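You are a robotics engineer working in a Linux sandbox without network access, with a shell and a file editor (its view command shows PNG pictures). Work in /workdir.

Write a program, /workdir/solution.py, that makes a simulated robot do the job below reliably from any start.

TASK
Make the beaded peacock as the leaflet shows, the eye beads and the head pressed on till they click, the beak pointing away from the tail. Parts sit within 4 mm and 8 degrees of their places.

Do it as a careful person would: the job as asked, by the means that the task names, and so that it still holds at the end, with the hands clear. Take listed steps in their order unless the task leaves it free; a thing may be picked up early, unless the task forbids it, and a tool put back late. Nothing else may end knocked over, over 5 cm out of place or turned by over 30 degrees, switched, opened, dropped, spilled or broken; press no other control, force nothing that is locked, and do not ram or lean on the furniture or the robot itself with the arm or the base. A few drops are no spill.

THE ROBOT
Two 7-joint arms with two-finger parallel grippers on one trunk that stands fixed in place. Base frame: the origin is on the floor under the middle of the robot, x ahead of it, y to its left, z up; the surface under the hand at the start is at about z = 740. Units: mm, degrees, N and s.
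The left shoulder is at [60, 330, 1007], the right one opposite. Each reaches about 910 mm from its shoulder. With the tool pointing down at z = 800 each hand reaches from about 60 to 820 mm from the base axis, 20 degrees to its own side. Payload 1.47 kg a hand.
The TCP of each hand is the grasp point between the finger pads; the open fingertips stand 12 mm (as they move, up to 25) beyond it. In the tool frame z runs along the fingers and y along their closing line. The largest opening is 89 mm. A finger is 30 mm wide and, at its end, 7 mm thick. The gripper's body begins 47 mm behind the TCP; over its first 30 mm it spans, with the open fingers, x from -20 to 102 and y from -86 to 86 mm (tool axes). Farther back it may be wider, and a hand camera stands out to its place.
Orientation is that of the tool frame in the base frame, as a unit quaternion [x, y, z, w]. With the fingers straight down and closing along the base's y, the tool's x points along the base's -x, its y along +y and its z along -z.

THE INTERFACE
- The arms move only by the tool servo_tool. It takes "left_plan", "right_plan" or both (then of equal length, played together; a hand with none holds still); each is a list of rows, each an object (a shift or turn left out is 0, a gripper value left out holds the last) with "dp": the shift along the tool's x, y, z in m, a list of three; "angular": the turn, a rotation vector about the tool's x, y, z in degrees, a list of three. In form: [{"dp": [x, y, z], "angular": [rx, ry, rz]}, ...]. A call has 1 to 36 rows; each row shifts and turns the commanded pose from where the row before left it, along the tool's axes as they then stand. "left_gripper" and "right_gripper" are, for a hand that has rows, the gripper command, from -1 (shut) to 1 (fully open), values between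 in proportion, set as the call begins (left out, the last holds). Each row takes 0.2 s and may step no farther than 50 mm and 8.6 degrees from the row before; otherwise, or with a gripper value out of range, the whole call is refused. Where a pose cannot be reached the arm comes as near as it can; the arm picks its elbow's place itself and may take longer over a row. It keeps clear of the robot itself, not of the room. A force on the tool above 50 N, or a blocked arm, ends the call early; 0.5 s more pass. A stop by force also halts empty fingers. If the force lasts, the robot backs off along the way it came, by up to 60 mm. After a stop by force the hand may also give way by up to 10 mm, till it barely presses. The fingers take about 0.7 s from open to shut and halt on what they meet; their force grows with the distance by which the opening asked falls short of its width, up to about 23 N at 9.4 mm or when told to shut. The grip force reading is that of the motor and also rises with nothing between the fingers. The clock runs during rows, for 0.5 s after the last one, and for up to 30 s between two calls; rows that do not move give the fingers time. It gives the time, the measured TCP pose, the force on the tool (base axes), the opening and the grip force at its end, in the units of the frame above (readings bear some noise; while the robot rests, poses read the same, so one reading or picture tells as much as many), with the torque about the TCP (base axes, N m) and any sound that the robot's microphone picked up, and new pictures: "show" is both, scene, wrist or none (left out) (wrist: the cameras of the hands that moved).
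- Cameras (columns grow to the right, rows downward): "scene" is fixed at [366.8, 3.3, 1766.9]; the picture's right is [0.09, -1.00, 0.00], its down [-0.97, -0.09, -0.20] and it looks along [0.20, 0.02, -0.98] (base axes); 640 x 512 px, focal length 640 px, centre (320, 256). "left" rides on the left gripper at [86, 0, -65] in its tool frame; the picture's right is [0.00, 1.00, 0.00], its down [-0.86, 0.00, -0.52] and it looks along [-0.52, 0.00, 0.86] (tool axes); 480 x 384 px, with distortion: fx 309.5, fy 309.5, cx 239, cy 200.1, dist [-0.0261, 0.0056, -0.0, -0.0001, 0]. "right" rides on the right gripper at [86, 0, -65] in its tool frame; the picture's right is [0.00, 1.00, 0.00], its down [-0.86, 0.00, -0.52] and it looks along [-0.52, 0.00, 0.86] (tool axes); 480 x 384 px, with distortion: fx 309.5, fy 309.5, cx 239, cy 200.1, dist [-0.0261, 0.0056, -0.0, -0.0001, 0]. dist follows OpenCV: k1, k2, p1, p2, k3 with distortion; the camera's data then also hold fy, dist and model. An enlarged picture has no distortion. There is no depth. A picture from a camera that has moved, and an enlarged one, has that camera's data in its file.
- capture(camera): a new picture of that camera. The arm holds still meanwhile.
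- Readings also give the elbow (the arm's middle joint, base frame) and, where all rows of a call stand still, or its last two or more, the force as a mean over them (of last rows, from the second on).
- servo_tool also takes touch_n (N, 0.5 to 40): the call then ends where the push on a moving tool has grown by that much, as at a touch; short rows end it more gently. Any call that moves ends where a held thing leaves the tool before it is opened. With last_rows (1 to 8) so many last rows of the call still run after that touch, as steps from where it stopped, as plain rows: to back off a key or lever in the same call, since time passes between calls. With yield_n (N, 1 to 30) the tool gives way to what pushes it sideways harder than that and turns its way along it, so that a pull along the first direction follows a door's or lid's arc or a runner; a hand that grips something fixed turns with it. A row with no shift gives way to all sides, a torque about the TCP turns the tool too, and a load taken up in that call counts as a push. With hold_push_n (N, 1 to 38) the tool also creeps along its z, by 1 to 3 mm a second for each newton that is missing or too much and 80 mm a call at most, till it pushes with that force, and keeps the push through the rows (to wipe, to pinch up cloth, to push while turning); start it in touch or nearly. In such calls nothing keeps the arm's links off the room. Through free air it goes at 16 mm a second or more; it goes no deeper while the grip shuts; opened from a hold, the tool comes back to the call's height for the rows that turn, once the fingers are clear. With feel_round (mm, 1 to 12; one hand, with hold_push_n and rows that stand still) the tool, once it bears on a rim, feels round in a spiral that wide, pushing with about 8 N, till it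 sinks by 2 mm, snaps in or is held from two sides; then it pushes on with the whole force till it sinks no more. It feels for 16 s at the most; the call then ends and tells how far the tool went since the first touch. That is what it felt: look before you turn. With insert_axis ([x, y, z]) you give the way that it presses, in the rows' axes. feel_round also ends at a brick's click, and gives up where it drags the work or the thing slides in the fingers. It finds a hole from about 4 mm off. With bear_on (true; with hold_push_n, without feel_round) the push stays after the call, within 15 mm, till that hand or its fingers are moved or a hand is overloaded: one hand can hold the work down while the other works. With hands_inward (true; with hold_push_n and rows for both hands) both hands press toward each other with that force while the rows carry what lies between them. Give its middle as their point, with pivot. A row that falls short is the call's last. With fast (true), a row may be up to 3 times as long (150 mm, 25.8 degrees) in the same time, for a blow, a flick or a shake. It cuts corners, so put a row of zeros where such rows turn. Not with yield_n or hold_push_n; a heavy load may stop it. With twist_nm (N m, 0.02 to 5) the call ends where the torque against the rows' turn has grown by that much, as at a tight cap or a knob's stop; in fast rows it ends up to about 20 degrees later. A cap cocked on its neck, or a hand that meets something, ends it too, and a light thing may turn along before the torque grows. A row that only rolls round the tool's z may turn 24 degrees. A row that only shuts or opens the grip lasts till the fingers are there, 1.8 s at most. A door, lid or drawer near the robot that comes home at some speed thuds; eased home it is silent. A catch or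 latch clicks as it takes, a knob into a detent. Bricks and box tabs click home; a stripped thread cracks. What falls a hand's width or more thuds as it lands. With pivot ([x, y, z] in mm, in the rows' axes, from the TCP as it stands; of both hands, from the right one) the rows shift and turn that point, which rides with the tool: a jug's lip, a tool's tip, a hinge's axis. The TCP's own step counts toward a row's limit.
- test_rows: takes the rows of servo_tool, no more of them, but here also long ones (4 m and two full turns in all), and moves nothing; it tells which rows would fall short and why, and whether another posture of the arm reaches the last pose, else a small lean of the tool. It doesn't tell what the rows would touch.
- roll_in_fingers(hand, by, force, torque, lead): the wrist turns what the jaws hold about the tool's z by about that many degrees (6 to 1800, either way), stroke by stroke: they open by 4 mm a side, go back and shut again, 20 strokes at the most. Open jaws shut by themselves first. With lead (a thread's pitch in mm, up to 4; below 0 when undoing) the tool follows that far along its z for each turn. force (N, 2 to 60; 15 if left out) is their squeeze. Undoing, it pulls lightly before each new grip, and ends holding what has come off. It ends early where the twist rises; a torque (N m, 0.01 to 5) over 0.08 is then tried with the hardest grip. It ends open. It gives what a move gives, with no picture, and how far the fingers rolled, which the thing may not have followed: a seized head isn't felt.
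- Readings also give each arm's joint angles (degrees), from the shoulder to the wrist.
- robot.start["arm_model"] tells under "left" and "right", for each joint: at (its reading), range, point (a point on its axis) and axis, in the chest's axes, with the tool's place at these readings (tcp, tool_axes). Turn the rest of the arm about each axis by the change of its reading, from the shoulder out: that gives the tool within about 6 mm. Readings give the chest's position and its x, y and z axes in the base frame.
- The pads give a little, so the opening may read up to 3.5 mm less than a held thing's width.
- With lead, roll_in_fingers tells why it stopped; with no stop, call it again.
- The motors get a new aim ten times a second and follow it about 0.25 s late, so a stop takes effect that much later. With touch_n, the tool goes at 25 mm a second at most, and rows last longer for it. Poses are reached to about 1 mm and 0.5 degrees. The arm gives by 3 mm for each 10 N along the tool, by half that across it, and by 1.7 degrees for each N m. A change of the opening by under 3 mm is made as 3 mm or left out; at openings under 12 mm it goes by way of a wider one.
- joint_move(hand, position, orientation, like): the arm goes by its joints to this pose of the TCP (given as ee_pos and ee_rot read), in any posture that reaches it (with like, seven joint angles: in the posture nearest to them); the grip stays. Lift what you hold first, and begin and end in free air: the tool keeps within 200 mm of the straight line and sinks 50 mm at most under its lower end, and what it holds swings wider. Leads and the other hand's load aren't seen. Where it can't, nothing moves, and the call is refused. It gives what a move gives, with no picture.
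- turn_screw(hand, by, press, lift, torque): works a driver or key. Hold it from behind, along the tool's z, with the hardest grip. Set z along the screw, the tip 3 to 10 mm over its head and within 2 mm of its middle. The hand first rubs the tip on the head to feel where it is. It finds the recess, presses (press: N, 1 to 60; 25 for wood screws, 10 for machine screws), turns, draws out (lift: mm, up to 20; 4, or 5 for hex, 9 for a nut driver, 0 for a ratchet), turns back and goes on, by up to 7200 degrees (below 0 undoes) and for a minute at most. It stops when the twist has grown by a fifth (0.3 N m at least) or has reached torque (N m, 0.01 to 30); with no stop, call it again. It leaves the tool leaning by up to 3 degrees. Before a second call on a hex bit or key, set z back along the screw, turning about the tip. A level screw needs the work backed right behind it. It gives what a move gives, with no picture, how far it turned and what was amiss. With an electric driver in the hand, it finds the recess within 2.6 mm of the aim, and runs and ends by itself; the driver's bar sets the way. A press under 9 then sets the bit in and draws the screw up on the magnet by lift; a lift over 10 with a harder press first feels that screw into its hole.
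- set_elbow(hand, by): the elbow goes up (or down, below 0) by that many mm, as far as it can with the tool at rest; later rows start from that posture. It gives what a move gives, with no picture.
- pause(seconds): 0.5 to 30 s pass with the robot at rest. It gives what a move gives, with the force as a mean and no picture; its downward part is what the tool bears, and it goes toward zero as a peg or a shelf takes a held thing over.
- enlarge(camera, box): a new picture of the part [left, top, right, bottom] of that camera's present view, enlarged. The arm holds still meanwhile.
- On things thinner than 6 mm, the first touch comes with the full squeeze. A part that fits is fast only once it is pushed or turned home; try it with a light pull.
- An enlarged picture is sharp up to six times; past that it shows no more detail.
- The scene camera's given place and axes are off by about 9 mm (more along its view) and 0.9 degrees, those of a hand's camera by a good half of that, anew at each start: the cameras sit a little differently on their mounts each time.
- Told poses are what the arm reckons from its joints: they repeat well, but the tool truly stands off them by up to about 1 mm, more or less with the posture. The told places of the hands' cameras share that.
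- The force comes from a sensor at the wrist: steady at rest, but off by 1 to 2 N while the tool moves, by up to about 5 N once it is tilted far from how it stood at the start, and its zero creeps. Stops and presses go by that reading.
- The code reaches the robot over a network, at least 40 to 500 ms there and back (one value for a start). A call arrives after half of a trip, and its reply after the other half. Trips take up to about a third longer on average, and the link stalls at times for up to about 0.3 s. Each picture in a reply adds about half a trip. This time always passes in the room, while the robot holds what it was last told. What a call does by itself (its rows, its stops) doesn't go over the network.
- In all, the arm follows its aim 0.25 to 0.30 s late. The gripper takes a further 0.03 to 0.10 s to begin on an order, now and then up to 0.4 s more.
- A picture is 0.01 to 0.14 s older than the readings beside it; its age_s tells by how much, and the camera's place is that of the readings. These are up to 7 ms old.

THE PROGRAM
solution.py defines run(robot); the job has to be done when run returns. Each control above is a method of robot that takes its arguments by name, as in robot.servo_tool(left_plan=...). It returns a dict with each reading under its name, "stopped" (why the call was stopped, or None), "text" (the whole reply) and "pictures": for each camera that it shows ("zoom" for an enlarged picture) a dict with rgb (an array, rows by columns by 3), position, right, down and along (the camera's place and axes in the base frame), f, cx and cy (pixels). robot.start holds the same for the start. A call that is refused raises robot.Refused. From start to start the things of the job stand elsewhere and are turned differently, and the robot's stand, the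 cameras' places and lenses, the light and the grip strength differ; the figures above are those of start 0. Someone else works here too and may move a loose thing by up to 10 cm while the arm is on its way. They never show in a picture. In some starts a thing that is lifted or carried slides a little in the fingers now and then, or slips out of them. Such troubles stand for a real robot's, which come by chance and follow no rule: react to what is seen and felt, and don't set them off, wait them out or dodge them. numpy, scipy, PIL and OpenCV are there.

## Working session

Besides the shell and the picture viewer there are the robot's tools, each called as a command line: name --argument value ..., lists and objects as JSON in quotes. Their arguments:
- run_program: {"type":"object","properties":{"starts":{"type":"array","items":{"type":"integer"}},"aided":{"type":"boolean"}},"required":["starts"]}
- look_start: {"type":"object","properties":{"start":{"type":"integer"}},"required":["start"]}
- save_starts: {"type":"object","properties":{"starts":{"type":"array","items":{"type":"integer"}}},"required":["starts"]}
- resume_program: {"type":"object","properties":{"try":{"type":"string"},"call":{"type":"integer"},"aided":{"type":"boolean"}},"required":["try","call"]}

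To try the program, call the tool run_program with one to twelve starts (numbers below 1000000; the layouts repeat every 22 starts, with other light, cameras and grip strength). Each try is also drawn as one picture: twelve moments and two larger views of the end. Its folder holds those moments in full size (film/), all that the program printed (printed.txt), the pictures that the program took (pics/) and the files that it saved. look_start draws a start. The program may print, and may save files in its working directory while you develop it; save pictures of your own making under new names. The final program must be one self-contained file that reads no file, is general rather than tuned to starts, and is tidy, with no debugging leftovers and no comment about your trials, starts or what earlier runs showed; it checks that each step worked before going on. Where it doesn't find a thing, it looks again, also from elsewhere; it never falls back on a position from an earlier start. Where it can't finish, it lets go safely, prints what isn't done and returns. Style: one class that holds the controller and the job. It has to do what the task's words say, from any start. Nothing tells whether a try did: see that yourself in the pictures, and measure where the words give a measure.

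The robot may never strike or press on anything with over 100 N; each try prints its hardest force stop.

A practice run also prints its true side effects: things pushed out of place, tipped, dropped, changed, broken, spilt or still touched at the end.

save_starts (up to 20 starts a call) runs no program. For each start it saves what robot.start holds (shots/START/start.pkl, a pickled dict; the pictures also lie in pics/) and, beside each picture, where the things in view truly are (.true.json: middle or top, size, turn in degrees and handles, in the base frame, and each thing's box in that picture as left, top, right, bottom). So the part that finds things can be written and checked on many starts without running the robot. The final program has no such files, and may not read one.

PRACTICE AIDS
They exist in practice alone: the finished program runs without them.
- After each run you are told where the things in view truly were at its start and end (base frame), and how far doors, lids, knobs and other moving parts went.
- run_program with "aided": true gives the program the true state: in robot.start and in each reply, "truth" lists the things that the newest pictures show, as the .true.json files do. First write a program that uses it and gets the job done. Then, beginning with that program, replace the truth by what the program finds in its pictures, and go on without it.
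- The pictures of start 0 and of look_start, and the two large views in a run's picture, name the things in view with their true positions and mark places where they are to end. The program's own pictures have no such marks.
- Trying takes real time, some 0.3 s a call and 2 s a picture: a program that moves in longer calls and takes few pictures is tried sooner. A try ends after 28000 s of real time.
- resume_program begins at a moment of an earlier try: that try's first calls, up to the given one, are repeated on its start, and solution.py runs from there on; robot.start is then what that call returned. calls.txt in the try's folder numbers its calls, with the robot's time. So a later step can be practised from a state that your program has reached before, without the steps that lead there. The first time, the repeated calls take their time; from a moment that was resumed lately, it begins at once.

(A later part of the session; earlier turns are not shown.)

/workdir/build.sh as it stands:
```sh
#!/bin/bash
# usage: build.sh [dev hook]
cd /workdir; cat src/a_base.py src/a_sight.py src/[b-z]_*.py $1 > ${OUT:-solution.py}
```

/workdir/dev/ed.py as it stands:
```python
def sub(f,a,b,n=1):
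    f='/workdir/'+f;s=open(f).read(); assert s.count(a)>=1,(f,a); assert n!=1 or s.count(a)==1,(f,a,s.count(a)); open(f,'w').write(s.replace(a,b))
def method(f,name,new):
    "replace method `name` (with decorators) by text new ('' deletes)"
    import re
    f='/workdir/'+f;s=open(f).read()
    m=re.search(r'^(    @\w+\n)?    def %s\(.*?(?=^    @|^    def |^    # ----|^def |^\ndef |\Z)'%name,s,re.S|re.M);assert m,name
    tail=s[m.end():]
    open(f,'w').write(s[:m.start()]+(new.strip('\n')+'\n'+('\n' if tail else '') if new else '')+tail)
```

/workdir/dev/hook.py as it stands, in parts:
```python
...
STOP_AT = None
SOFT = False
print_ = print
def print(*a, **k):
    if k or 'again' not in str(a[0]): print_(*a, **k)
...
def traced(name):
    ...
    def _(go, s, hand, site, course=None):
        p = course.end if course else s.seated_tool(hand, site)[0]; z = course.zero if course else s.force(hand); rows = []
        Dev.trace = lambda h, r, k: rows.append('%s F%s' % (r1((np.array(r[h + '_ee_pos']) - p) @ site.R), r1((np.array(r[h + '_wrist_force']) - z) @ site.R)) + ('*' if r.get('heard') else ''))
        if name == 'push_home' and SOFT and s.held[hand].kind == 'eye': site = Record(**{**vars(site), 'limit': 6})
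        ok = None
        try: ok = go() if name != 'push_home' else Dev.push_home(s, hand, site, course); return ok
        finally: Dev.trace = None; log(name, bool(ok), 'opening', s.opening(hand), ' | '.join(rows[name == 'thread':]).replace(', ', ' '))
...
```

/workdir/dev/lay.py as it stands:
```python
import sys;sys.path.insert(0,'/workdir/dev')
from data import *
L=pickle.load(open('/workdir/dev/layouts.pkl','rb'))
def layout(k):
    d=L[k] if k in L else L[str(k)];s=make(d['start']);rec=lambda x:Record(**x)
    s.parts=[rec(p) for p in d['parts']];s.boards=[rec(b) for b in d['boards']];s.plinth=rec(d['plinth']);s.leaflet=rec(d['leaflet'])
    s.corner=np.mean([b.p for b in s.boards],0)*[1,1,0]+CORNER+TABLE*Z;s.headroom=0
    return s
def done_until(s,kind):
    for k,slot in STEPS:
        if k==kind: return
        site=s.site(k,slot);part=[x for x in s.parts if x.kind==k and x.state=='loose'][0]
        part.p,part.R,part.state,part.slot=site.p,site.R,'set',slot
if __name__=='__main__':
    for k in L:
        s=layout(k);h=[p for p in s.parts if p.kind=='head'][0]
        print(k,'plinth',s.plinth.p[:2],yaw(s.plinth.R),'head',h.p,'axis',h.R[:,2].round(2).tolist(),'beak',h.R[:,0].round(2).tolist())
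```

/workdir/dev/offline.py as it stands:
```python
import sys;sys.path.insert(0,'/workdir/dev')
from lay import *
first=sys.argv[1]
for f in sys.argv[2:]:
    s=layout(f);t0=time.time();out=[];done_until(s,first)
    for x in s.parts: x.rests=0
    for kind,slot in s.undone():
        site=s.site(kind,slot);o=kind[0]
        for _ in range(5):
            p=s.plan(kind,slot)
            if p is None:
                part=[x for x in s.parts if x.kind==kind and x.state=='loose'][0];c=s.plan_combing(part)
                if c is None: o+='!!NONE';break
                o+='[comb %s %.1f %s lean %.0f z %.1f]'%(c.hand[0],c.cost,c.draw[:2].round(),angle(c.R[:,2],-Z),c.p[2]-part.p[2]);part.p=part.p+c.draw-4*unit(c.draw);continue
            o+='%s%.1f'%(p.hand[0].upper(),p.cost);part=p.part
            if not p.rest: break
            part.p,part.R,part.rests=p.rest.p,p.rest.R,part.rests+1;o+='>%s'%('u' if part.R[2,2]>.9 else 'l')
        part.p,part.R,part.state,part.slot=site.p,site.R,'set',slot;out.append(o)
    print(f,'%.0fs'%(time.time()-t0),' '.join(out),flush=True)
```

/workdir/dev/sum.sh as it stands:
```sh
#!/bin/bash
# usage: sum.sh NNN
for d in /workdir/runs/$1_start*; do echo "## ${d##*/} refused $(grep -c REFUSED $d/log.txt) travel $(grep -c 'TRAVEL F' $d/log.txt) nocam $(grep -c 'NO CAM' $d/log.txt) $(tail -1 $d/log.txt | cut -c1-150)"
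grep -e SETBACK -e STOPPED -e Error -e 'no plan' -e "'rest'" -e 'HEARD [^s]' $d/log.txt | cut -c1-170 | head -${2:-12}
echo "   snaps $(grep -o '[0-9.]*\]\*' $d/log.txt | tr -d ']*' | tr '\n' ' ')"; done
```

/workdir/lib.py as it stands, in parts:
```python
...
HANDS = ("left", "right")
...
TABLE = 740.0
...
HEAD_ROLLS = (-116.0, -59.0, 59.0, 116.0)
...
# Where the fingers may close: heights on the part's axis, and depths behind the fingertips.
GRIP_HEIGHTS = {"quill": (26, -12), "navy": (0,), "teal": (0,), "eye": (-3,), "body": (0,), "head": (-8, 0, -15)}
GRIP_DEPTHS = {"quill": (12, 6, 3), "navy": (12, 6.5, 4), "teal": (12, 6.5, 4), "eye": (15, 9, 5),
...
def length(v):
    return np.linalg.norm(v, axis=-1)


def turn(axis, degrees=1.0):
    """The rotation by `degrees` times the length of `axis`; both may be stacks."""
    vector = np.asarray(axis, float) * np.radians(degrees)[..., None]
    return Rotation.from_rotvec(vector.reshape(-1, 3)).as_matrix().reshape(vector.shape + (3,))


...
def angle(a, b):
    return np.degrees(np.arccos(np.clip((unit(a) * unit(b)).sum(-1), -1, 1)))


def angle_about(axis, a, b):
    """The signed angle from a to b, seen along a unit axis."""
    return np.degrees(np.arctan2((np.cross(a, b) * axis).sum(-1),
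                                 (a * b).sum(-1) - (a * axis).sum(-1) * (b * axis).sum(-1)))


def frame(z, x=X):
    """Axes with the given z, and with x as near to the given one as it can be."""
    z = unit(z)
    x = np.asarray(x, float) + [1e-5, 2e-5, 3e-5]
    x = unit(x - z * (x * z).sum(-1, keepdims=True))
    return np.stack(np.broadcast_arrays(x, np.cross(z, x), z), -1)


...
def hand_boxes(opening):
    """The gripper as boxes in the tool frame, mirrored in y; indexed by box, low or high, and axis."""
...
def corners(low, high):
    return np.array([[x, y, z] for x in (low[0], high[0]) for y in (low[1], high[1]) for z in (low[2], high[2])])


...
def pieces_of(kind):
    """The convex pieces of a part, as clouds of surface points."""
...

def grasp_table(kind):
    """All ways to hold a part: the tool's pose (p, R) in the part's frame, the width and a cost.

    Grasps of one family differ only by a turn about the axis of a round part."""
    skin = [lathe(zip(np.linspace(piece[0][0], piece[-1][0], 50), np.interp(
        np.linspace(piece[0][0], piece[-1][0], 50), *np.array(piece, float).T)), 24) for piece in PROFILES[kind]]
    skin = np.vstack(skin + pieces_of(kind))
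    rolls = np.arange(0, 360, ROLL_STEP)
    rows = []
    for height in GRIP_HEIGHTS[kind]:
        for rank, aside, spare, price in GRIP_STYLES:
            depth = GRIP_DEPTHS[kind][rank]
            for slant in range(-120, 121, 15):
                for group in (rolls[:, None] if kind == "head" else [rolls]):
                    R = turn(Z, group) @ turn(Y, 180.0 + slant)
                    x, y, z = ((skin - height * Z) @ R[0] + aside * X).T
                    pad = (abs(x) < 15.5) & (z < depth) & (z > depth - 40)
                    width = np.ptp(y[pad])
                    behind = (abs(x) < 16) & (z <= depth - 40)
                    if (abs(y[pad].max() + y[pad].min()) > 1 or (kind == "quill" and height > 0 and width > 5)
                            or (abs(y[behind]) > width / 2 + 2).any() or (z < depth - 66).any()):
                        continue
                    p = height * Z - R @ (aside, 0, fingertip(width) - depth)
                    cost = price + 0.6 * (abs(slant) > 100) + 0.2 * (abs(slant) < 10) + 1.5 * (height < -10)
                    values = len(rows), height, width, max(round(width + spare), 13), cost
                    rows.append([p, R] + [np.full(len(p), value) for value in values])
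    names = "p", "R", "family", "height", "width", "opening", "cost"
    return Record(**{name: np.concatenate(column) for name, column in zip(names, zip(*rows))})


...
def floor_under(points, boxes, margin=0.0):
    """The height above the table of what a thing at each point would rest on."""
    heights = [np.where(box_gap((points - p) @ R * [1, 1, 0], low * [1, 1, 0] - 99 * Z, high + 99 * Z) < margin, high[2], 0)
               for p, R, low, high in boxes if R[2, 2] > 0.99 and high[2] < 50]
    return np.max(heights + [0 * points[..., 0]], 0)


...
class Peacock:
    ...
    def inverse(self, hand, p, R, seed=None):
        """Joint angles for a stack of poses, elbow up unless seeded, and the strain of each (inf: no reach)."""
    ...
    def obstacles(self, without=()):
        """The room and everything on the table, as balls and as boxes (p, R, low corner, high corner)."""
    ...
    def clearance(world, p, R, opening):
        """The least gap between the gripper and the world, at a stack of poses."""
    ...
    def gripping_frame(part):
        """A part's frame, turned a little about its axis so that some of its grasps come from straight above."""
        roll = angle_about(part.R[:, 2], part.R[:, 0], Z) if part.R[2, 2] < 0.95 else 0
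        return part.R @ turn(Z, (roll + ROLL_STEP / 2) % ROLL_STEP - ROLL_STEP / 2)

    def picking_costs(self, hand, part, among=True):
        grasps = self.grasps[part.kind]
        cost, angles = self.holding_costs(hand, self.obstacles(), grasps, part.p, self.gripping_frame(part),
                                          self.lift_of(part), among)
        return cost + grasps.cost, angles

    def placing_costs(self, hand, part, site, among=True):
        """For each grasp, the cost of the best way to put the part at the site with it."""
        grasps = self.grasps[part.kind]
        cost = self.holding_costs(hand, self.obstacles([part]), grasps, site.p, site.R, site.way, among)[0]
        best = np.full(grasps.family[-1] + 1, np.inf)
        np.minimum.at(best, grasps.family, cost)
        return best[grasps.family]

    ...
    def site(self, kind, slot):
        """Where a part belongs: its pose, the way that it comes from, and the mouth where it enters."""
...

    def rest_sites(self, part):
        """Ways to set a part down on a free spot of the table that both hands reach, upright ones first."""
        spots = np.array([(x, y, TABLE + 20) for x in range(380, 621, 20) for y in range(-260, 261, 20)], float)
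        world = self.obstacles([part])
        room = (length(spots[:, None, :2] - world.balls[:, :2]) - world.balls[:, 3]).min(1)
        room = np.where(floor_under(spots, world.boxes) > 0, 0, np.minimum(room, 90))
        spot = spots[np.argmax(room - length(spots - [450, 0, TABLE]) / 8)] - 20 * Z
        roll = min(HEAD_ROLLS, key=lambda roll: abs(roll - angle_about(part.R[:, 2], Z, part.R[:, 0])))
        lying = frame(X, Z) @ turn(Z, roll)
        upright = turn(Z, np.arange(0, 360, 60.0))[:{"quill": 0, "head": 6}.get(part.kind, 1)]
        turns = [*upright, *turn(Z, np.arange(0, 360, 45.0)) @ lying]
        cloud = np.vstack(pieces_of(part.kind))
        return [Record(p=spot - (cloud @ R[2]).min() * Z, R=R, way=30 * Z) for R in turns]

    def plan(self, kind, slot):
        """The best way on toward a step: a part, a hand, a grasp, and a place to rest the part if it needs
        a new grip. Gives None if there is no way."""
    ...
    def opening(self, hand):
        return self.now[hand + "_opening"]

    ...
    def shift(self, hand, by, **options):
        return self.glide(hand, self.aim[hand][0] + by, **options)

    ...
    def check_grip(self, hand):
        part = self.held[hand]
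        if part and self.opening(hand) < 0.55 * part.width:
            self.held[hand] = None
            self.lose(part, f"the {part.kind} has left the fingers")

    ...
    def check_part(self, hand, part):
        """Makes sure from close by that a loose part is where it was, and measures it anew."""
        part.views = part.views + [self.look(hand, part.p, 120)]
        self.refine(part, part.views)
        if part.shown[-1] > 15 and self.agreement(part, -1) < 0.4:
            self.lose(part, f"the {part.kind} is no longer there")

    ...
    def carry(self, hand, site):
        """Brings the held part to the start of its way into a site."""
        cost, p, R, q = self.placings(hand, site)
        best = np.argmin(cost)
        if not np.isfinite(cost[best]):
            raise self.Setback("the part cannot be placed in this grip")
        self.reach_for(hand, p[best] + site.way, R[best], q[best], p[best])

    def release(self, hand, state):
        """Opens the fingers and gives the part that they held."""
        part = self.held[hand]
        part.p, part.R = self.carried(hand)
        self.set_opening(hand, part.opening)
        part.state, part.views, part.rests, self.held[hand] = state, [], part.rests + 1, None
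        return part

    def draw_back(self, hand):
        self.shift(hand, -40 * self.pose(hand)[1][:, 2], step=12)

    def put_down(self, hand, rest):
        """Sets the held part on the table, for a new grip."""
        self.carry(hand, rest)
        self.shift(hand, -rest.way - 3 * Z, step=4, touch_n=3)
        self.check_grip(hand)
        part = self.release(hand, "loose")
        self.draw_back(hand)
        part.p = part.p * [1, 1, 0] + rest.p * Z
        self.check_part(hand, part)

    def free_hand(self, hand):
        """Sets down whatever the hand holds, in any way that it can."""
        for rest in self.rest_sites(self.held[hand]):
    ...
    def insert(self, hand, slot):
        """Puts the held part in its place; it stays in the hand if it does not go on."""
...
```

```bash
cd /workdir && cat > /tmp/t.py <<'E'
import sys;sys.path.insert(0,'/workdir/dev')
from lay import *
for k in ('13','16'):
  s=layout(k);done_until(s,'head');h=[p for p in s.parts if p.kind=='head'][0];g=s.grasps['head']
  slant=angle(-g.R[:,:,2],Z).round()
  def table(c,tag):
    print(tag,' '.join('%d:%.1f(%d)'%(a,c[slant==a].min(),np.isfinite(c[slant==a]).sum()) for a in np.unique(slant) if np.isfinite(c[slant==a]).any()))
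  rests=s.rest_sites(h);table(s.picking_costs('right',h)[0],'now')
  for r in rests[6:10]:
    h.p,h.R=r.p,r.R;table(s.picking_costs('right',h)[0],'pick %s %s'%(r.p,r.R[:,2].round(2).tolist()))
  w=s.obstacles()
  for a in (60,45):
    m=np.flatnonzero((slant==a)&(g.cost==3.0));R=s.gripping_frame(h);at,ax=h.p+g.p[m]@R.T,R@g.R[m]
    up=abs(ax[:,2,1])<.02
    for i,p,A in zip(m[up],at[up],ax[up]):
      if A[2,2]<0: print(a,g.height[i],g.opening[i],'gap %.1f'%s.clearance(w,p[None],A[None],g.opening[i])[0],'floor %.1f'%s.clearance(s.obstacles([h]),p[None],A[None],g.opening[i])[0],end=' | ')
    print()
E
python3 /tmp/t.py
```

```text
now 45:9.1(1) 60:5.2(2) 75:4.2(7) 90:2.3(34) 105:6.5(8) 120:8.0(2)
pick [400.  -40.  748.7] [1.0, 0.0, 0.0] 75:4.2(8) 90:2.2(20) 105:6.3(10) 120:7.8(2)
pick [400.  -40.  748.7] [0.71, 0.71, 0.0] 75:4.2(16) 90:2.2(17) 105:6.3(10) 120:8.0(2)
pick [400.  -40.  748.7] [0.0, 1.0, 0.0] 45:6.8(1) 60:5.2(4) 75:4.2(16) 90:2.2(34) 105:6.3(10) 120:7.8(2)
pick [400.  -40.  748.7] [-0.71, 0.71, 0.0] 45:6.8(1) 60:5.3(4) 75:4.2(16) 90:2.2(34) 105:6.3(10) 120:7.7(2)
60 -8 21 gap 2.4 floor 3.0 | 60 -8 21 gap 2.4 floor 3.0 | 
45 -8 21 gap -5.5 floor -5.5 | 45 -8 21 gap -0.3 floor 2.4 | 
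now 45:7.0(2) 60:5.3(4) 75:4.4(12) 90:2.7(20) 105:6.6(6) 120:7.6(2)
pick [420.   20.  748.7] [1.0, 0.0, 0.0] 45:6.8(1) 60:5.2(4) 75:4.2(16) 90:2.2(34) 105:6.3(10) 120:7.8(2)
pick [420.   20.  748.7] [0.71, 0.71, 0.0] 60:5.2(2) 75:4.2(8) 90:2.2(34) 105:6.3(10) 120:7.6(2)
pick [420.   20.  748.7] [0.0, 1.0, 0.0] 45:6.8(1) 60:5.2(4) 75:4.2(16) 90:2.2(34) 105:6.3(10)
pick [420.   20.  748.7] [-0.71, 0.71, 0.0] 45:6.8(1) 60:5.3(4) 75:4.2(13) 90:2.2(17) 105:6.3(4)
60 -8 21 gap 2.4 floor 3.0 | 60 -8 21 gap 2.4 floor 3.0 | 
45 -8 21 gap -5.5 floor -5.5 | 45 -8 21 gap -0.3 floor 2.4 | 
```

```bash
cd /workdir && cat > /tmp/t.py <<'E'
import sys;sys.path.insert(0,'/workdir/dev')
from lay import *
for k in ('13',):
  s=layout(k);done_until(s,'head');h=[p for p in s.parts if p.kind=='head'][0];g=s.grasps['head']
  slant=angle(-g.R[:,:,2],Z).round()
  def table(c,tag):
    print(tag,' '.join('%d:%.1f(%d)'%(a,c[slant==a].min(),np.isfinite(c[slant==a]).sum()) for a in np.unique(slant) if np.isfinite(c[slant==a]).any()))
  rests=s.rest_sites(h);c=s.picking_costs('right',h)[0];idx=np.flatnonzero(np.isfinite(c)&(slant<80))
  print([(slant[i],g.height[i],g.cost[i],round(c[i],1)) for i in idx])
  for hand in HANDS: table(s.placing_costs(hand,h,s.site('head',None)),'post')
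  for r in rests[:6]:
    print(s.placing_costs('right',h,r)[idx])
  r=rests[0];w=s.obstacles([h])
  for r in rests[:6]:
    at,ax=r.p+g.p[idx]@r.R.T,r.R@g.R[idx]
    print([round(float(s.clearance(w,p[None],A[None],21)[0])) for p,A in zip(at,ax)],s.inverse('right',at,ax)[1],ax[0][:,2].round(2).tolist())
E
python3 /tmp/t.py | sed 's/np.float64//g;s/np.int64//g'
```

```text
[((75.0), (-8), (0.7), (4.2)), ((75.0), (-8), (1.4), (5.1)), ((60.0), (-8), (3.0), (5.2)), ((75.0), (-8), (3.0), (4.8)), ((75.0), (0), (3.0), (5.9)), ((75.0), (-15), (2.2), (5.7)), ((75.0), (-15), (4.0), (7.3)), ((60.0), (-15), (4.5), (6.3)), ((75.0), (-15), (4.5), (6.3)), ((45.0), (-15), (4.5), (9.1))]
post 0:0.4(67) 15:0.4(139) 45:2.0(6)
post 0:0.4(76) 15:0.4(163) 30:0.4(116) 45:0.5(82) 60:0.5(48) 75:1.1(62) 90:1.8(35)
[inf inf inf inf inf inf inf inf inf inf]
[inf inf inf inf inf inf inf inf inf inf]
[inf inf inf inf inf inf inf inf inf inf]
[inf inf inf inf inf inf inf inf inf inf]
[inf inf inf inf inf inf inf inf inf inf]
[inf inf inf inf inf inf inf inf inf inf]
[-22, -22, -7, -24, -16, -29, -21, -14, -31, -18] [inf inf inf inf inf inf inf inf inf  0.] [-0.48, -0.84, -0.26]
[-22, -22, -7, -24, -16, -29, -21, -14, -31, -18] [0.1 0.1 0.1 0.1 0.1 0.1 0.1 0.1 0.1 0.1] [0.48, -0.84, -0.26]
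[-22, -22, -7, -24, -16, -29, -21, -14, -31, -18] [inf inf 0.2 inf inf inf inf 0.2 inf 0.4] [0.97, -0.0, -0.26]
[-22, -22, -7, -24, -16, -29, -21, -14, -31, -18] [inf inf 1.7 inf inf 2.7 inf 1.8 2.6 0.9] [0.48, 0.84, -0.26]
[-22, -22, -7, -24, -16, -29, -21, -14, -31, -18] [0.3 0.3 0.1 0.3 0.3 0.3 0.3 0.1 0.3 0.1] [-0.48, 0.84, -0.26]
[-22, -22, -7, -24, -16, -29, -21, -14, -31, -18] [inf inf 0.3 inf inf inf inf 0.3 inf 0. ] [-0.97, -0.0, -0.26]
```

```bash
cd /workdir && python3 - <<'E'
import sys;sys.path.insert(0,'dev')
from ed import *
method('src/d_plan.py','regrip_costs','''
    def regrip_costs(self, picks, rests, placing):
        """By rest, hand and grasp: the cost of resting a part there and of bringing it on to its place,
        with further rests if need be. `placing` holds each hand's costs of going there at once."""
        part, grasps = picks[0].part, self.grasps[picks[0].part.kind]
        pose, taking = (part.p, part.R), []
        for rest in rests:
            part.p, part.R = rest.p, rest.R
            worth_trying = (grasps.cost < 0.5) | (rest.R[2, 2] < 0.5)
            taking.append([self.picking_costs(hand, part, worth_trying)[0] for hand in HANDS])
        part.p, part.R = pose
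        possible = np.isfinite(taking).any((0, 1)) | np.isfinite([pick.costs for pick in picks]).any(0)
        possible = np.isin(grasps.family, grasps.family[possible])
        putting = np.array([[self.placing_costs(hand, part, rest, possible) for hand in HANDS] for rest in rests])
        onward = direct = np.array([placing[hand] for hand in HANDS])
        for _ in range(3):
            costs = putting + 3 + (np.array(taking) + onward).min((1, 2), keepdims=True)
            onward = np.minimum(direct, costs.min(0))
        return costs
''')
E
OUT=lib.py ./build.sh && (python3 dev/offline.py head 0 2 3 6 7 8 > /tmp/o1 2>&1 & python3 dev/offline.py head 11 13 16 19 20 21 > /tmp/o2 2>&1; wait; cat /tmp/o1 /tmp/o2)
```

```text
0 2s hR6.2
2 8s hR12.3
3 11s h[comb r -4.3 [24. 41.] lean 0 z 17.7]R11.1
6 10s hR10.8>uR1.3
7 5s h[comb r -5.2 [-12. -46.] lean 0 z 21.3]R4.5
8 2s hR5.1
11 10s hR12.1>lL4.6
13 40s h[comb r -2.4 [  0. -48.] lean 0 z 21.7][comb r -5.3 [27. -7.] lean 0 z 19.3][comb r -3.7 [27.  7.] lean 0 z 17.1][comb r -5.9 [-27.  -7.] lean 0 z 17.1][comb r -3.7 [27.  7.] lean 0 z 17.1]
16 5s hR16.2
19 7s hR12.3>lL4.7
20 35s h[comb r -4.5 [28.  0.] lean 0 z 28.0][comb r -6.1 [-0. 28.] lean 0 z 17.0][comb r -6.0 [-0. 28.] lean 0 z 17.0][comb r -5.9 [  0. -28.] lean 0 z 17.0][comb r -6.0 [-0. 28.] lean 0 z 17.0]
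21 7s hL11.2>uL1.3
```

```bash
cd /workdir && cat > /tmp/t.py <<'E'
import sys;sys.path.insert(0,'/workdir/dev')
from lay import *
s=layout('13');done_until(s,'head');h=[p for p in s.parts if p.kind=='head'][0];g=s.grasps['head']
slant=angle(-g.R[:,:,2],Z).round();rests=s.rest_sites(h);w=s.obstacles([h])
r=rests[8];h.p,h.R=r.p,r.R
c=s.picking_costs('right',h)[0];idx=np.flatnonzero(np.isfinite(c)&(slant<65))
for i in idx:
    r=rests[1];at,ax=r.p+g.p[i]@r.R.T,r.R@g.R[i]
    B=hand_boxes(21);low=[min((at+corners(a,b)*[1,sg,1]@ax.T)[:,2].min() for sg in(1,-1))-740 for a,b in B]
    print(slant[i],g.height[i],g.cost[i],round(c[i],1),'tool x',ax[:,0].round(2),'tcp',at,np.round(low))
E
python3 /tmp/t.py
```

```text
60.0 -8 3.0 5.2 tool x [ 0.2 -0.4  0.9] tcp [388.  -19.2 759.3] [ -7.   3.  13.  25.  31.  16.  27.   8. 110.  89.]
60.0 -8 3.0 5.2 tool x [-0.2  0.4 -0.9] tcp [388.  -19.2 759.3] [ -7.   3.  13.  25.  31.  16.  27.  85. -48.  -6.]
60.0 -15 4.5 6.3 tool x [ 0.2 -0.4  0.9] tcp [388.  -19.2 752.3] [-14.  -4.   6.  18.  24.   9.  20.   1. 103.  82.]
60.0 -15 4.5 6.3 tool x [-0.2  0.4 -0.9] tcp [388.  -19.2 752.3] [-14.  -4.   6.  18.  24.   9.  20.  78. -55. -13.]
45.0 -15 4.5 6.8 tool x [-0.3  0.6 -0.7] tcp [388.7 -20.5 758.4] [-10.   1.  17.  31.  40.  29.  50.  95. -18.  24.]
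```

```bash
cd /workdir && python3 - <<'E'
import sys;sys.path.insert(0,'dev')
from ed import *
sub('src/a_base.py','"head": (-8, 0, -15)}','"head": (-8, -4, 0, -15)}')
sub('src/a_base.py','''def grasp_table(kind):''','''def resting_height(kind, R):
    """The height of a part's middle when it rests on the table, turned by R."""
    return TABLE - (np.vstack(pieces_of(kind)) @ R[2]).min()


def grasp_table(kind):''')
method('src/d_plan.py','rest_sites','''
    def rest_sites(self, part):
        """Ways to set a part down on a free spot of the table that both hands reach, upright ones first.

        The head is stood up in a slanting grip, whose fingers may meet the table just before its foot does."""
        spots = np.array([(x, y, TABLE + 20) for x in range(380, 621, 20) for y in range(-260, 261, 20)], float)
        world = self.obstacles([part])
        room = (length(spots[:, None, :2] - world.balls[:, :2]) - world.balls[:, 3]).min(1)
        room = np.where(floor_under(spots, world.boxes) > 0, 0, np.minimum(room, 90))
        x, y, _ = spots[np.argmax(room - length(spots - [450, 0, TABLE]) / 8)]
        roll = min(HEAD_ROLLS, key=lambda roll: abs(roll - angle_about(part.R[:, 2], Z, part.R[:, 0])))
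        upright = turn(Z, np.arange(0, 360, 60.0))[:{"quill": 0, "head": 6}.get(part.kind, 1)]
        lying = turn(Z, np.arange(0, 360, 45.0)) @ frame(X, Z) @ turn(Z, roll)
        ways = [(R, 5 * (part.kind == "head")) for R in upright] + [(R, 0) for R in lying]
        return [Record(p=np.array([x, y, resting_height(part.kind, R) + gap]), R=R, way=30 * Z) for R, gap in ways]
''')
method('src/g_job.py','put_down','''
    def put_down(self, hand, rest):
        """Sets the held part on the table, for a new grip."""
        self.carry(hand, rest)
        self.shift(hand, -rest.way + 8 * Z, step=10)
        self.shift(hand, -17 * Z, step=2, touch_n=3)
        self.check_grip(hand)
        part = self.release(hand, "loose")
        self.draw_back(hand)
        part.p[2] = resting_height(part.kind, part.R)
        self.check_part(hand, part)
''')
sub('dev/offline.py',"p.rest.p,p.rest.R,part.rests+1;","p.rest.p*[1,1,0]+Z*resting_height(kind,p.rest.R),p.rest.R,part.rests+1;")
sub('dev/offline.py',"o+='%s%.1f'%(p.hand[0].upper(),p.cost);","g=s.grasps[kind];o+='%s%.1f(s%.0f h%.0f c%.1f)'%(p.hand[0].upper(),p.cost,angle(-g.R[p.grasp][:,2],Z),g.height[p.grasp],g.cost[p.grasp]);")
E
OUT=lib.py ./build.sh && (python3 dev/offline.py head 0 2 3 6 7 8 > /tmp/o1 2>&1 & python3 dev/offline.py head 11 13 16 19 20 21 > /tmp/o2 2>&1; wait; cat /tmp/o1 /tmp/o2)
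```

```text
0 3s hR6.2(s90 h-8 c1.0)
2 3s hR8.8(s75 h-4 c0.7)
3 14s h[comb r -4.3 [24. 41.] lean 0 z 17.7]R11.1(s90 h-8 c2.5)
6 13s hR8.5(s60 h0 c0.7)>uR1.3(s15 h0 c0.0)
7 6s h[comb r -5.2 [-12. -46.] lean 0 z 21.3]R4.5(s90 h-8 c0.4)
8 2s hR5.1(s90 h-8 c0.4)
11 12s hR12.1(s90 h-8 c0.4)>lL4.6(s90 h-8 c0.4)
13 11s hR13.1(s60 h-4 c3.0)>uR1.3(s15 h0 c0.0)
16 12s hR13.0(s60 h-4 c3.0)>uL1.9(s0 h-4 c0.2)
19 11s hR12.3(s90 h-8 c0.4)>lL4.7(s90 h-8 c0.4)
20 13s h[comb r -4.5 [28.  0.] lean 0 z 28.0]R13.0(s60 h-4 c3.0)>uR1.5(s15 h0 c0.0)
21 10s hL8.9(s60 h0 c0.7)>uL1.3(s15 h0 c0.0)
```

```bash
cd /workdir && sed -i "s/if name == 'push_home' and SOFT and s.held\[hand\].kind == 'eye'/if name == 'push_home' and s.undone()[0] in SOFT/; s/^SOFT = False/SOFT = [('eye', 0), ('eye', 2)]/" dev/hook.py && sed -i "s/-e 'no plan'/-e 'no plan' -e 'search_seat' -e 'press_tip F'/" dev/sum.sh && ./build.sh dev/hook.py && python3 -c "import ast;ast.parse(open('solution.py').read())" && rm -rf runs/00* runs/01[0-6]*; df -h /workdir | tail -1; free -m; (nohup sh -c 'for i in $(seq 40); do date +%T; free -m | sed -n 2p; ps -eo rss,pcpu,comm --sort=-rss | head -4 | tr "\n" " "; echo; sleep 60; done' > /tmp/mon.txt 2>&1 &)
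```

```text
/dev/vda        252G  2.1G   80G   3% /
               total        used        free      shared  buff/cache   available
Mem:            3984         329        3541          13         342        3655
Swap:              0           0           0
```

run_program --starts '[1,4,5,9,10,12,13,21]'

```text
start 1: the program ran to its end; ended at 2493 s after 1350 calls; force stops 0; side effects: none; picture: runs/020_start1/film.png
truly, at the start (base frame, mm): peacock plinth middle [616.0, -7.0, 785.0], turned -64.0 degrees; quill middle [681.0, 315.0, 799.0], turned 90.0 degrees; large navy silk bead middle [652.0, 127.0, 766.0], turned -81.0 degrees; quill middle [682.0, 273.0, 799.0], turned 90.0 degrees; large teal silk bead middle [727.0, 306.0, 757.0], turned 62.0 degrees; quill middle [682.0, 231.0, 799.0], turned 90.0 degrees; large navy silk bead middle [651.0, 257.0, 766.0], turned 28.0 degrees; quill middle [682.0, 189.0, 799.0], turned 90.0 degrees; large teal silk bead middle [566.0, 140.0, 766.0], turned -13.0 degrees; quill middle [682.0, 147.0, 799.0], turned 90.0 degrees; large navy silk bead middle [605.0, 195.0, 766.0], turned 54.0 degrees; lapis body bead middle [538.0, -411.0, 761.0], turned 149.0 degrees; eye bead middle [657.0, -229.0, 762.0], turned 21.0 degrees; eye bead middle [738.0, -242.0, 753.0], turned -13.0 degrees; eye bead middle [638.0, -309.0, 762.0], turned 51.0 degrees; eye bead middle [596.0, -197.0, 762.0], turned -59.0 degrees
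truly, at the end (base frame, mm): peacock plinth middle [616.0, -7.0, 785.0], turned -64.0 degrees; quill middle [617.0, 47.0, 826.0], turned 138.0 degrees; large navy silk bead middle [638.0, 5.0, 865.0], turned -178.0 degrees; quill middle [660.0, -39.0, 826.0], turned 36.0 degrees; large teal silk bead middle [656.0, -26.0, 858.0], turned -7.0 degrees; quill middle [628.0, 28.0, 841.0], turned -140.0 degrees; large navy silk bead middle [666.0, -52.0, 839.0], turned -6.0 degrees; quill middle [652.0, -19.0, 841.0], turned 40.0 degrees; large teal silk bead middle [624.0, 36.0, 858.0], turned -79.0 degrees; quill middle [638.0, 5.0, 846.0], turned 43.0 degrees; large navy silk bead middle [610.0, 60.0, 839.0], turned 2.0 degrees; lapis body bead middle [595.0, -18.0, 797.0], turned 32.0 degrees; eye bead middle [597.0, 84.0, 866.0], turned -56.0 degrees; eye bead middle [662.0, -40.0, 894.0], turned 166.0 degrees; eye bead middle [677.0, -77.0, 866.0], turned 103.0 degrees; eye bead middle [636.0, 6.0, 904.0], turned -141.0 degrees
Not done: quill 1

start 4: the program ran to its end; ended at 2516 s after 1398 calls; force stops 0; side effects: none; picture: runs/020_start4/film.png
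truly, at the start (base frame, mm): peacock plinth middle [593.0, -47.0, 785.0], turned -90.0 degrees; quill middle [682.0, 265.0, 799.0], turned 90.0 degrees; large navy silk bead middle [590.0, 264.0, 766.0], turned 90.0 degrees; quill middle [682.0, 223.0, 799.0], turned 90.0 degrees; large teal silk bead middle [533.0, 140.0, 757.0], turned -40.0 degrees; quill middle [682.0, 181.0, 799.0], turned 90.0 degrees; large navy silk bead middle [750.0, 254.0, 757.0], turned -38.0 degrees; quill middle [682.0, 139.0, 799.0], turned 90.0 degrees; large teal silk bead middle [711.0, 59.0, 757.0], turned -35.0 degrees; quill middle [682.0, 97.0, 799.0], turned 90.0 degrees; large navy silk bead middle [765.0, 127.0, 757.0], turned -65.0 degrees; lapis body bead middle [529.0, -376.0, 761.0], turned -147.0 degrees; eye bead middle [740.0, -261.0, 753.0], turned -128.0 degrees; eye bead middle [702.0, -358.0, 762.0], turned 9.0 degrees; eye bead middle [749.0, -353.0, 753.0], turned -84.0 degrees; eye bead middle [581.0, -299.0, 762.0], turned 59.0 degrees
truly, at the end (base frame, mm): peacock plinth middle [593.0, -47.0, 785.0], turned -90.0 degrees; quill middle [618.0, 1.0, 826.0], turned 170.0 degrees; large navy silk bead middle [617.0, 15.0, 839.0], turned -174.0 degrees; quill middle [620.0, -95.0, 826.0], turned 35.0 degrees; large teal silk bead middle [617.0, -12.0, 858.0], turned -149.0 degrees; quill middle [618.0, -20.0, 841.0], turned -166.0 degrees; large navy silk bead middle [617.0, -45.0, 865.0], turned -134.0 degrees; quill middle [620.0, -74.0, 841.0], turned 14.0 degrees; large teal silk bead middle [620.0, -82.0, 858.0], turned -58.0 degrees; quill middle [618.0, -46.0, 846.0], turned 12.0 degrees; large navy silk bead middle [621.0, -109.0, 839.0],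 turned -163.0 degrees; lapis body bead middle [569.0, -48.0, 797.0], turned 46.0 degrees; eye bead middle [622.0, -97.0, 894.0], turned 152.0 degrees; eye bead middle [616.0, -45.0, 904.0], turned -125.0 degrees; eye bead middle [616.0, 3.0, 894.0], turned -73.0 degrees; eye bead middle [616.0, 43.0, 866.0], turned -60.0 degrees
The peacock is complete.

start 5: the program ran to its end; ended at 4782 s after 2524 calls; force stops 0; side effects: none; picture: runs/020_start5/film.png
truly, at the start (base frame, mm): peacock plinth middle [600.0, -5.0, 785.0], turned 11.0 degrees; quill middle [682.0, 365.0, 799.0], turned 90.0 degrees; large navy silk bead middle [558.0, 404.0, 757.0], turned -128.0 degrees; quill middle [682.0, 323.0, 799.0], turned 90.0 degrees; large teal silk bead middle [526.0, 264.0, 757.0], turned -2.0 degrees; quill middle [682.0, 281.0, 799.0], turned 90.0 degrees; large navy silk bead middle [630.0, 202.0, 766.0], turned 162.0 degrees; quill middle [682.0, 239.0, 799.0], turned 90.0 degrees; large teal silk bead middle [622.0, 374.0, 766.0], turned 105.0 degrees; quill middle [682.0, 197.0, 799.0], turned 90.0 degrees; large navy silk bead middle [549.0, 330.0, 766.0], turned -115.0 degrees; lapis body bead middle [545.0, -336.0, 759.0], turned -36.0 degrees; eye bead middle [648.0, -163.0, 762.0], turned -124.0 degrees; eye bead middle [680.0, -210.0, 769.0], turned 90.0 degrees; eye bead middle [752.0, -300.0, 753.0], turned -53.0 degrees; eye bead middle [738.0, -232.0, 753.0], turned 50.0 degrees
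truly, at the end (base frame, mm): peacock plinth middle [600.0, -5.0, 785.0], turned 11.0 degrees; quill middle [642.0, 29.0, 826.0], turned 90.0 degrees; large navy silk bead middle [656.0, 32.0, 839.0], turned 141.0 degrees; quill middle [547.0, 13.0, 826.0], turned -70.0 degrees; large teal silk bead middle [560.0, 15.0, 858.0], turned 7.0 degrees; quill middle [568.0, 16.0, 841.0], turned -89.0 degrees; large navy silk bead middle [594.0, 19.0, 865.0], turned -179.0 degrees; quill middle [621.0, 25.0, 841.0], turned 107.0 degrees; large teal silk bead middle [629.0, 27.0, 858.0], turned 112.0 degrees; quill middle [595.0, 20.0, 846.0], turned -64.0 degrees; large navy silk bead middle [533.0, 10.0, 839.0], turned 69.0 degrees; lapis body bead middle [604.0, -29.0, 797.0], turned 126.0 degrees; eye bead middle [684.0, 36.0, 866.0], turned 180.0 degrees; eye bead middle [506.0, 6.0, 866.0], turned 162.0 degrees; eye bead middle [595.0, 18.0, 904.0], turned -60.0 degrees; eye bead middle [644.0, 30.0, 894.0], turned -137.0 degrees
Not done: quill 3

start 9: the program ran to its end; ended at 1792 s after 1078 calls; force stops 0; side effects: none; picture: runs/020_start9/film.png
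truly, at the start (base frame, mm): peacock plinth middle [657.0, -17.0, 785.0], turned 170.0 degrees; quill middle [681.0, 315.0, 799.0], turned 90.0 degrees; large navy silk bead middle [594.0, 362.0, 749.0], turned -9.0 degrees; quill middle [682.0, 273.0, 799.0], turned 90.0 degrees; large teal silk bead middle [624.0, 290.0, 766.0], turned 165.0 degrees; quill middle [682.0, 231.0, 799.0], turned 90.0 degrees; large navy silk bead middle [524.0, 194.0, 757.0], turned -167.0 degrees; quill middle [682.0, 189.0, 799.0], turned 90.0 degrees; large teal silk bead middle [508.0, 93.0, 757.0], turned -66.0 degrees; quill middle [682.0, 147.0, 799.0], turned 90.0 degrees; large navy silk bead middle [725.0, 166.0, 757.0], turned 137.0 degrees; lapis body bead middle [566.0, -405.0, 761.0], turned -27.0 degrees; eye bead middle [624.0, -334.0, 762.0], turned -22.0 degrees; eye bead middle [759.0, -325.0, 753.0], turned 34.0 degrees; eye bead middle [764.0, -264.0, 753.0], turned -97.0 degrees; eye bead middle [543.0, -294.0, 762.0], turned 45.0 degrees
truly, at the end (base frame, mm): peacock plinth middle [657.0, -17.0, 785.0], turned 170.0 degrees; quill middle [730.0, 56.0, 748.0], turned -129.0 degrees; large navy silk bead middle [651.0, -44.0, 865.0], turned 73.0 degrees; quill middle [606.0, -35.0, 826.0], turned -89.0 degrees; large teal silk bead middle [619.0, -37.0, 858.0], turned -134.0 degrees; quill middle [679.0, -48.0, 841.0], turned 93.0 degrees; large navy silk bead middle [714.0, 69.0, 750.0], turned -41.0 degrees; large teal silk bead middle [687.0, -49.0, 858.0], turned 32.0 degrees; quill middle [652.0, -44.0, 846.0], turned 97.0 degrees; large navy silk bead middle [592.0, -33.0, 839.0], turned -40.0 degrees; lapis body bead middle [566.0, -405.0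, 761.0], turned -27.0 degrees; eye bead middle [446.0, 1.0, 753.0], turned 46.0 degrees; eye bead middle [400.0, -99.0, 753.0], turned 88.0 degrees; eye bead middle [764.0, -264.0, 753.0], turned -97.0 degrees; eye bead middle [687.0, 94.0, 754.0], turned 47.0 degrees; eye bead middle [725.0, -205.0, 753.0], turned -166.0 degrees
Not done: eye 1, eye 5, eye 2, eye 4, eye 3, body, head

start 10: the program ran to its end; ended at 1303 s after 689 calls; force stops 0; side effects: none; picture: runs/020_start10/film.png
truly, at the start (base frame, mm): peacock plinth middle [537.0, -74.0, 785.0], turned -116.0 degrees; quill middle [619.0, 268.0, 799.0], turned 90.0 degrees; large navy silk bead middle [557.0, 60.0, 757.0], turned -79.0 degrees; quill middle [619.0, 226.0, 799.0], turned 90.0 degrees; large teal silk bead middle [579.0, 181.0, 766.0], turned 76.0 degrees; quill middle [619.0, 184.0, 799.0], turned 90.0 degrees; large navy silk bead middle [500.0, 172.0, 766.0], turned 178.0 degrees; quill middle [619.0, 142.0, 799.0], turned 90.0 degrees; large teal silk bead middle [510.0, 316.0, 749.0], turned 149.0 degrees; quill middle [619.0, 100.0, 799.0], turned 90.0 degrees; large navy silk bead middle [676.0, 208.0, 749.0], turned -101.0 degrees; lapis body bead middle [384.0, -412.0, 761.0], turned 138.0 degrees; eye bead middle [619.0, -316.0, 762.0], turned 52.0 degrees; eye bead middle [600.0, -395.0, 762.0], turned -76.0 degrees; eye bead middle [684.0, -399.0, 753.0], turned 4.0 degrees; eye bead middle [439.0, -293.0, 753.0], turned 51.0 degrees
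truly, at the end (base frame, mm): peacock plinth middle [536.0, -74.0, 785.0], turned -116.0 degrees; quill middle [582.0, -43.0, 826.0], turned 8.0 degrees; large navy silk bead middle [531.0, -141.0, 839.0], turned -86.0 degrees; quill middle [538.0, -128.0, 826.0], turned -17.0 degrees; large teal silk bead middle [574.0, -54.0, 858.0], turned -26.0 degrees; quill middle [571.0, -61.0, 841.0], turned 168.0 degrees; large navy silk bead middle [589.0, -30.0, 839.0], turned -121.0 degrees; quill middle [548.0, -109.0, 841.0], turned -12.0 degrees; large teal silk bead middle [545.0, -117.0, 858.0], turned -17.0 degrees; quill middle [559.0, -86.0, 846.0], turned -1.0 degrees; large navy silk bead middle [559.0, -87.0, 865.0], turned -18.0 degrees; lapis body bead middle [515.0, -64.0, 797.0], turned -131.0 degrees; eye bead middle [538.0, -130.0, 894.0], turned 115.0 degrees; eye bead middle [580.0, -40.0, 894.0], turned -114.0 degrees; eye bead middle [558.0, -87.0, 904.0], turned -179.0 degrees; eye bead middle [602.0, -6.0, 866.0], turned 146.0 degrees
The peacock is complete.

start 12: the program ran to its end; ended at 4802 s after 2376 calls; force stops 0; side effects: none; picture: runs/020_start12/film.png
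truly, at the start (base frame, mm): peacock plinth middle [699.0, -31.0, 785.0], turned -9.0 degrees; quill middle [731.0, 315.0, 799.0], turned 90.0 degrees; large navy silk bead middle [681.0, 353.0, 757.0], turned -125.0 degrees; quill middle [732.0, 273.0, 799.0], turned 90.0 degrees; large teal silk bead middle [623.0, 223.0, 766.0], turned -46.0 degrees; quill middle [732.0, 231.0, 799.0], turned 90.0 degrees; large navy silk bead middle [688.0, 223.0, 766.0], turned 65.0 degrees; quill middle [732.0, 189.0, 799.0], turned 90.0 degrees; large teal silk bead middle [683.0, 149.0, 766.0], turned 36.0 degrees; quill middle [732.0, 147.0, 799.0], turned 90.0 degrees; large navy silk bead middle [571.0, 191.0, 757.0], turned -15.0 degrees; lapis body bead middle [570.0, -343.0, 761.0], turned -110.0 degrees; eye bead middle [683.0, -246.0, 762.0], turned -167.0 degrees; eye bead middle [751.0, -259.0, 762.0], turned 122.0 degrees; eye bead middle [815.0, -285.0, 753.0], turned -32.0 degrees; eye bead middle [659.0, -323.0, 762.0], turned 126.0 degrees
truly, at the end (base frame, mm): peacock plinth middle [699.0, -31.0, 785.0], turned -9.0 degrees; quill middle [656.0, 4.0, 826.0], turned 12.0 degrees; large navy silk bead middle [765.0, -14.0, 839.0], turned -129.0 degrees; quill middle [751.0, -12.0, 826.0], turned 70.0 degrees; large teal silk bead middle [669.0, 0.0, 858.0], turned 108.0 degrees; quill middle [677.0, -1.0, 841.0], turned -113.0 degrees; large navy silk bead middle [705.0, -8.0, 865.0], turned 51.0 degrees; quill middle [730.0, -8.0, 841.0], turned 95.0 degrees; large teal silk bead middle [738.0, -9.0, 858.0], turned 49.0 degrees; quill middle [704.0, -6.0, 846.0], turned 96.0 degrees; large navy silk bead middle [642.0, 7.0, 839.0], turned 21.0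 degrees; lapis body bead middle [696.0, -54.0, 797.0], turned 141.0 degrees; eye bead middle [615.0, 12.0, 866.0], turned -50.0 degrees; eye bead middle [654.0, 2.0, 894.0], turned -56.0 degrees; eye bead middle [706.0, -8.0, 904.0], turned -175.0 degrees; eye bead middle [792.0, -19.0, 866.0], turned 142.0 degrees
Not done: quill 1

start 13: the program ran to its end; ended at 4745 s after 2367 calls; force stops 0; side effects: none; picture: runs/020_start13/film.png
truly, at the start (base frame, mm): peacock plinth middle [580.0, 35.0, 785.0], turned 47.0 degrees; quill middle [631.0, 365.0, 799.0], turned 90.0 degrees; large navy silk bead middle [510.0, 383.0, 766.0], turned 55.0 degrees; quill middle [631.0, 323.0, 799.0], turned 90.0 degrees; large teal silk bead middle [677.0, 241.0, 757.0], turned 44.0 degrees; quill middle [631.0, 281.0, 799.0], turned 90.0 degrees; large navy silk bead middle [469.0, 236.0, 757.0], turned -54.0 degrees; quill middle [632.0, 239.0, 799.0], turned 90.0 degrees; large teal silk bead middle [540.0, 196.0, 766.0], turned 90.0 degrees; quill middle [632.0, 197.0, 799.0], turned 90.0 degrees; large navy silk bead middle [464.0, 347.0, 757.0], turned 151.0 degrees; lapis body bead middle [549.0, -298.0, 770.0], turned -5.0 degrees; eye bead middle [443.0, -122.0, 753.0], turned -29.0 degrees; eye bead middle [611.0, -149.0, 762.0], turned -62.0 degrees; eye bead middle [694.0, -165.0, 753.0], turned -37.0 degrees; eye bead middle [693.0, -236.0, 753.0], turned -89.0 degrees
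truly, at the end (base frame, mm): peacock plinth middle [580.0, 35.0, 785.0], turned 47.0 degrees; quill middle [595.0, 88.0, 826.0], turned 126.0 degrees; large navy silk bead middle [563.0, 53.0, 865.0], turned -33.0 degrees; quill middle [529.0, 17.0, 826.0], turned -31.0 degrees; large teal silk bead middle [586.0, 77.0, 858.0], turned -96.0 degrees; quill middle [543.0, 33.0, 841.0], turned -56.0 degrees; large navy silk bead middle [605.0, 98.0, 839.0], turned 171.0 degrees; quill middle [580.0, 72.0, 841.0], turned 151.0 degrees; large teal silk bead middle [538.0, 27.0, 858.0], turned 141.0 degrees; quill middle [563.0, 53.0, 846.0], turned -28.0 degrees; large navy silk bead middle [520.0, 6.0, 839.0], turned -8.0 degrees; lapis body bead middle [598.0, 19.0, 797.0], turned 47.0 degrees; eye bead middle [502.0, -15.0, 866.0], turned -82.0 degrees; eye bead middle [624.0, 117.0, 866.0], turned -164.0 degrees; eye bead middle [597.0, 88.0, 894.0], turned 179.0 degrees; eye bead middle [528.0, 16.0, 894.0], turned 105.0 degrees
Not done: quill 2

start 21: the program ran to its end; ended at 5033 s after 2645 calls; force stops 0; side effects: none; picture: runs/020_start21/film.png
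truly, at the start (base frame, mm): peacock plinth middle [637.0, 141.0, 785.0], turned -21.0 degrees; quill middle [751.0, 469.0, 799.0], turned 86.0 degrees; large navy silk bead middle [582.0, 497.0, 757.0], turned -66.0 degrees; quill middle [748.0, 427.0, 799.0], turned 86.0 degrees; large teal silk bead middle [581.0, 424.0, 757.0], turned 136.0 degrees; quill middle [745.0, 385.0, 799.0], turned 86.0 degrees; large navy silk bead middle [652.0, 361.0, 766.0], turned 86.0 degrees; quill middle [741.0, 343.0, 799.0], turned 86.0 degrees; large teal silk bead middle [582.0, 294.0, 757.0], turned 17.0 degrees; quill middle [738.0, 301.0, 799.0], turned 86.0 degrees; large navy silk bead middle [697.0, 340.0, 766.0], turned 14.0 degrees; lapis body bead middle [646.0, -260.0, 761.0], turned 32.0 degrees; eye bead middle [694.0, -186.0, 762.0], turned 164.0 degrees; eye bead middle [805.0, -74.0, 753.0], turned 34.0 degrees; eye bead middle [578.0, -133.0, 753.0], turned 123.0 degrees; eye bead middle [805.0, -146.0, 753.0], turned 32.0 degrees
truly, at the end (base frame, mm): peacock plinth middle [636.0, 142.0, 785.0], turned -22.0 degrees; quill middle [647.0, 165.0, 846.0], turned 51.0 degrees; large navy silk bead middle [589.0, 191.0, 839.0], turned 97.0 degrees; quill middle [671.0, 157.0, 841.0], turned 55.0 degrees; large teal silk bead middle [679.0, 154.0, 858.0], turned -55.0 degrees; quill middle [622.0, 177.0, 841.0], turned 142.0 degrees; large navy silk bead middle [705.0, 144.0, 839.0], turned 158.0 degrees; quill middle [691.0, 149.0, 826.0], turned 59.0 degrees; large teal silk bead middle [614.0, 180.0, 858.0], turned -9.0 degrees; quill middle [602.0, 185.0, 826.0], turned -147.0 degrees; large navy silk bead middle [646.0, 164.0, 865.0], turned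 -4.0 degrees; lapis body bead middle [628.0, 119.0, 797.0], turned -152.0 degrees; eye bead middle [564.0, 202.0, 866.0], turned -52.0 degrees; eye bead middle [647.0, 162.0, 904.0], turned -43.0 degrees; eye bead middle [731.0, 135.0, 866.0], turned 163.0 degrees; eye bead middle [694.0, 150.0, 894.0], turned -125.0 degrees
Not done: quill 3
```

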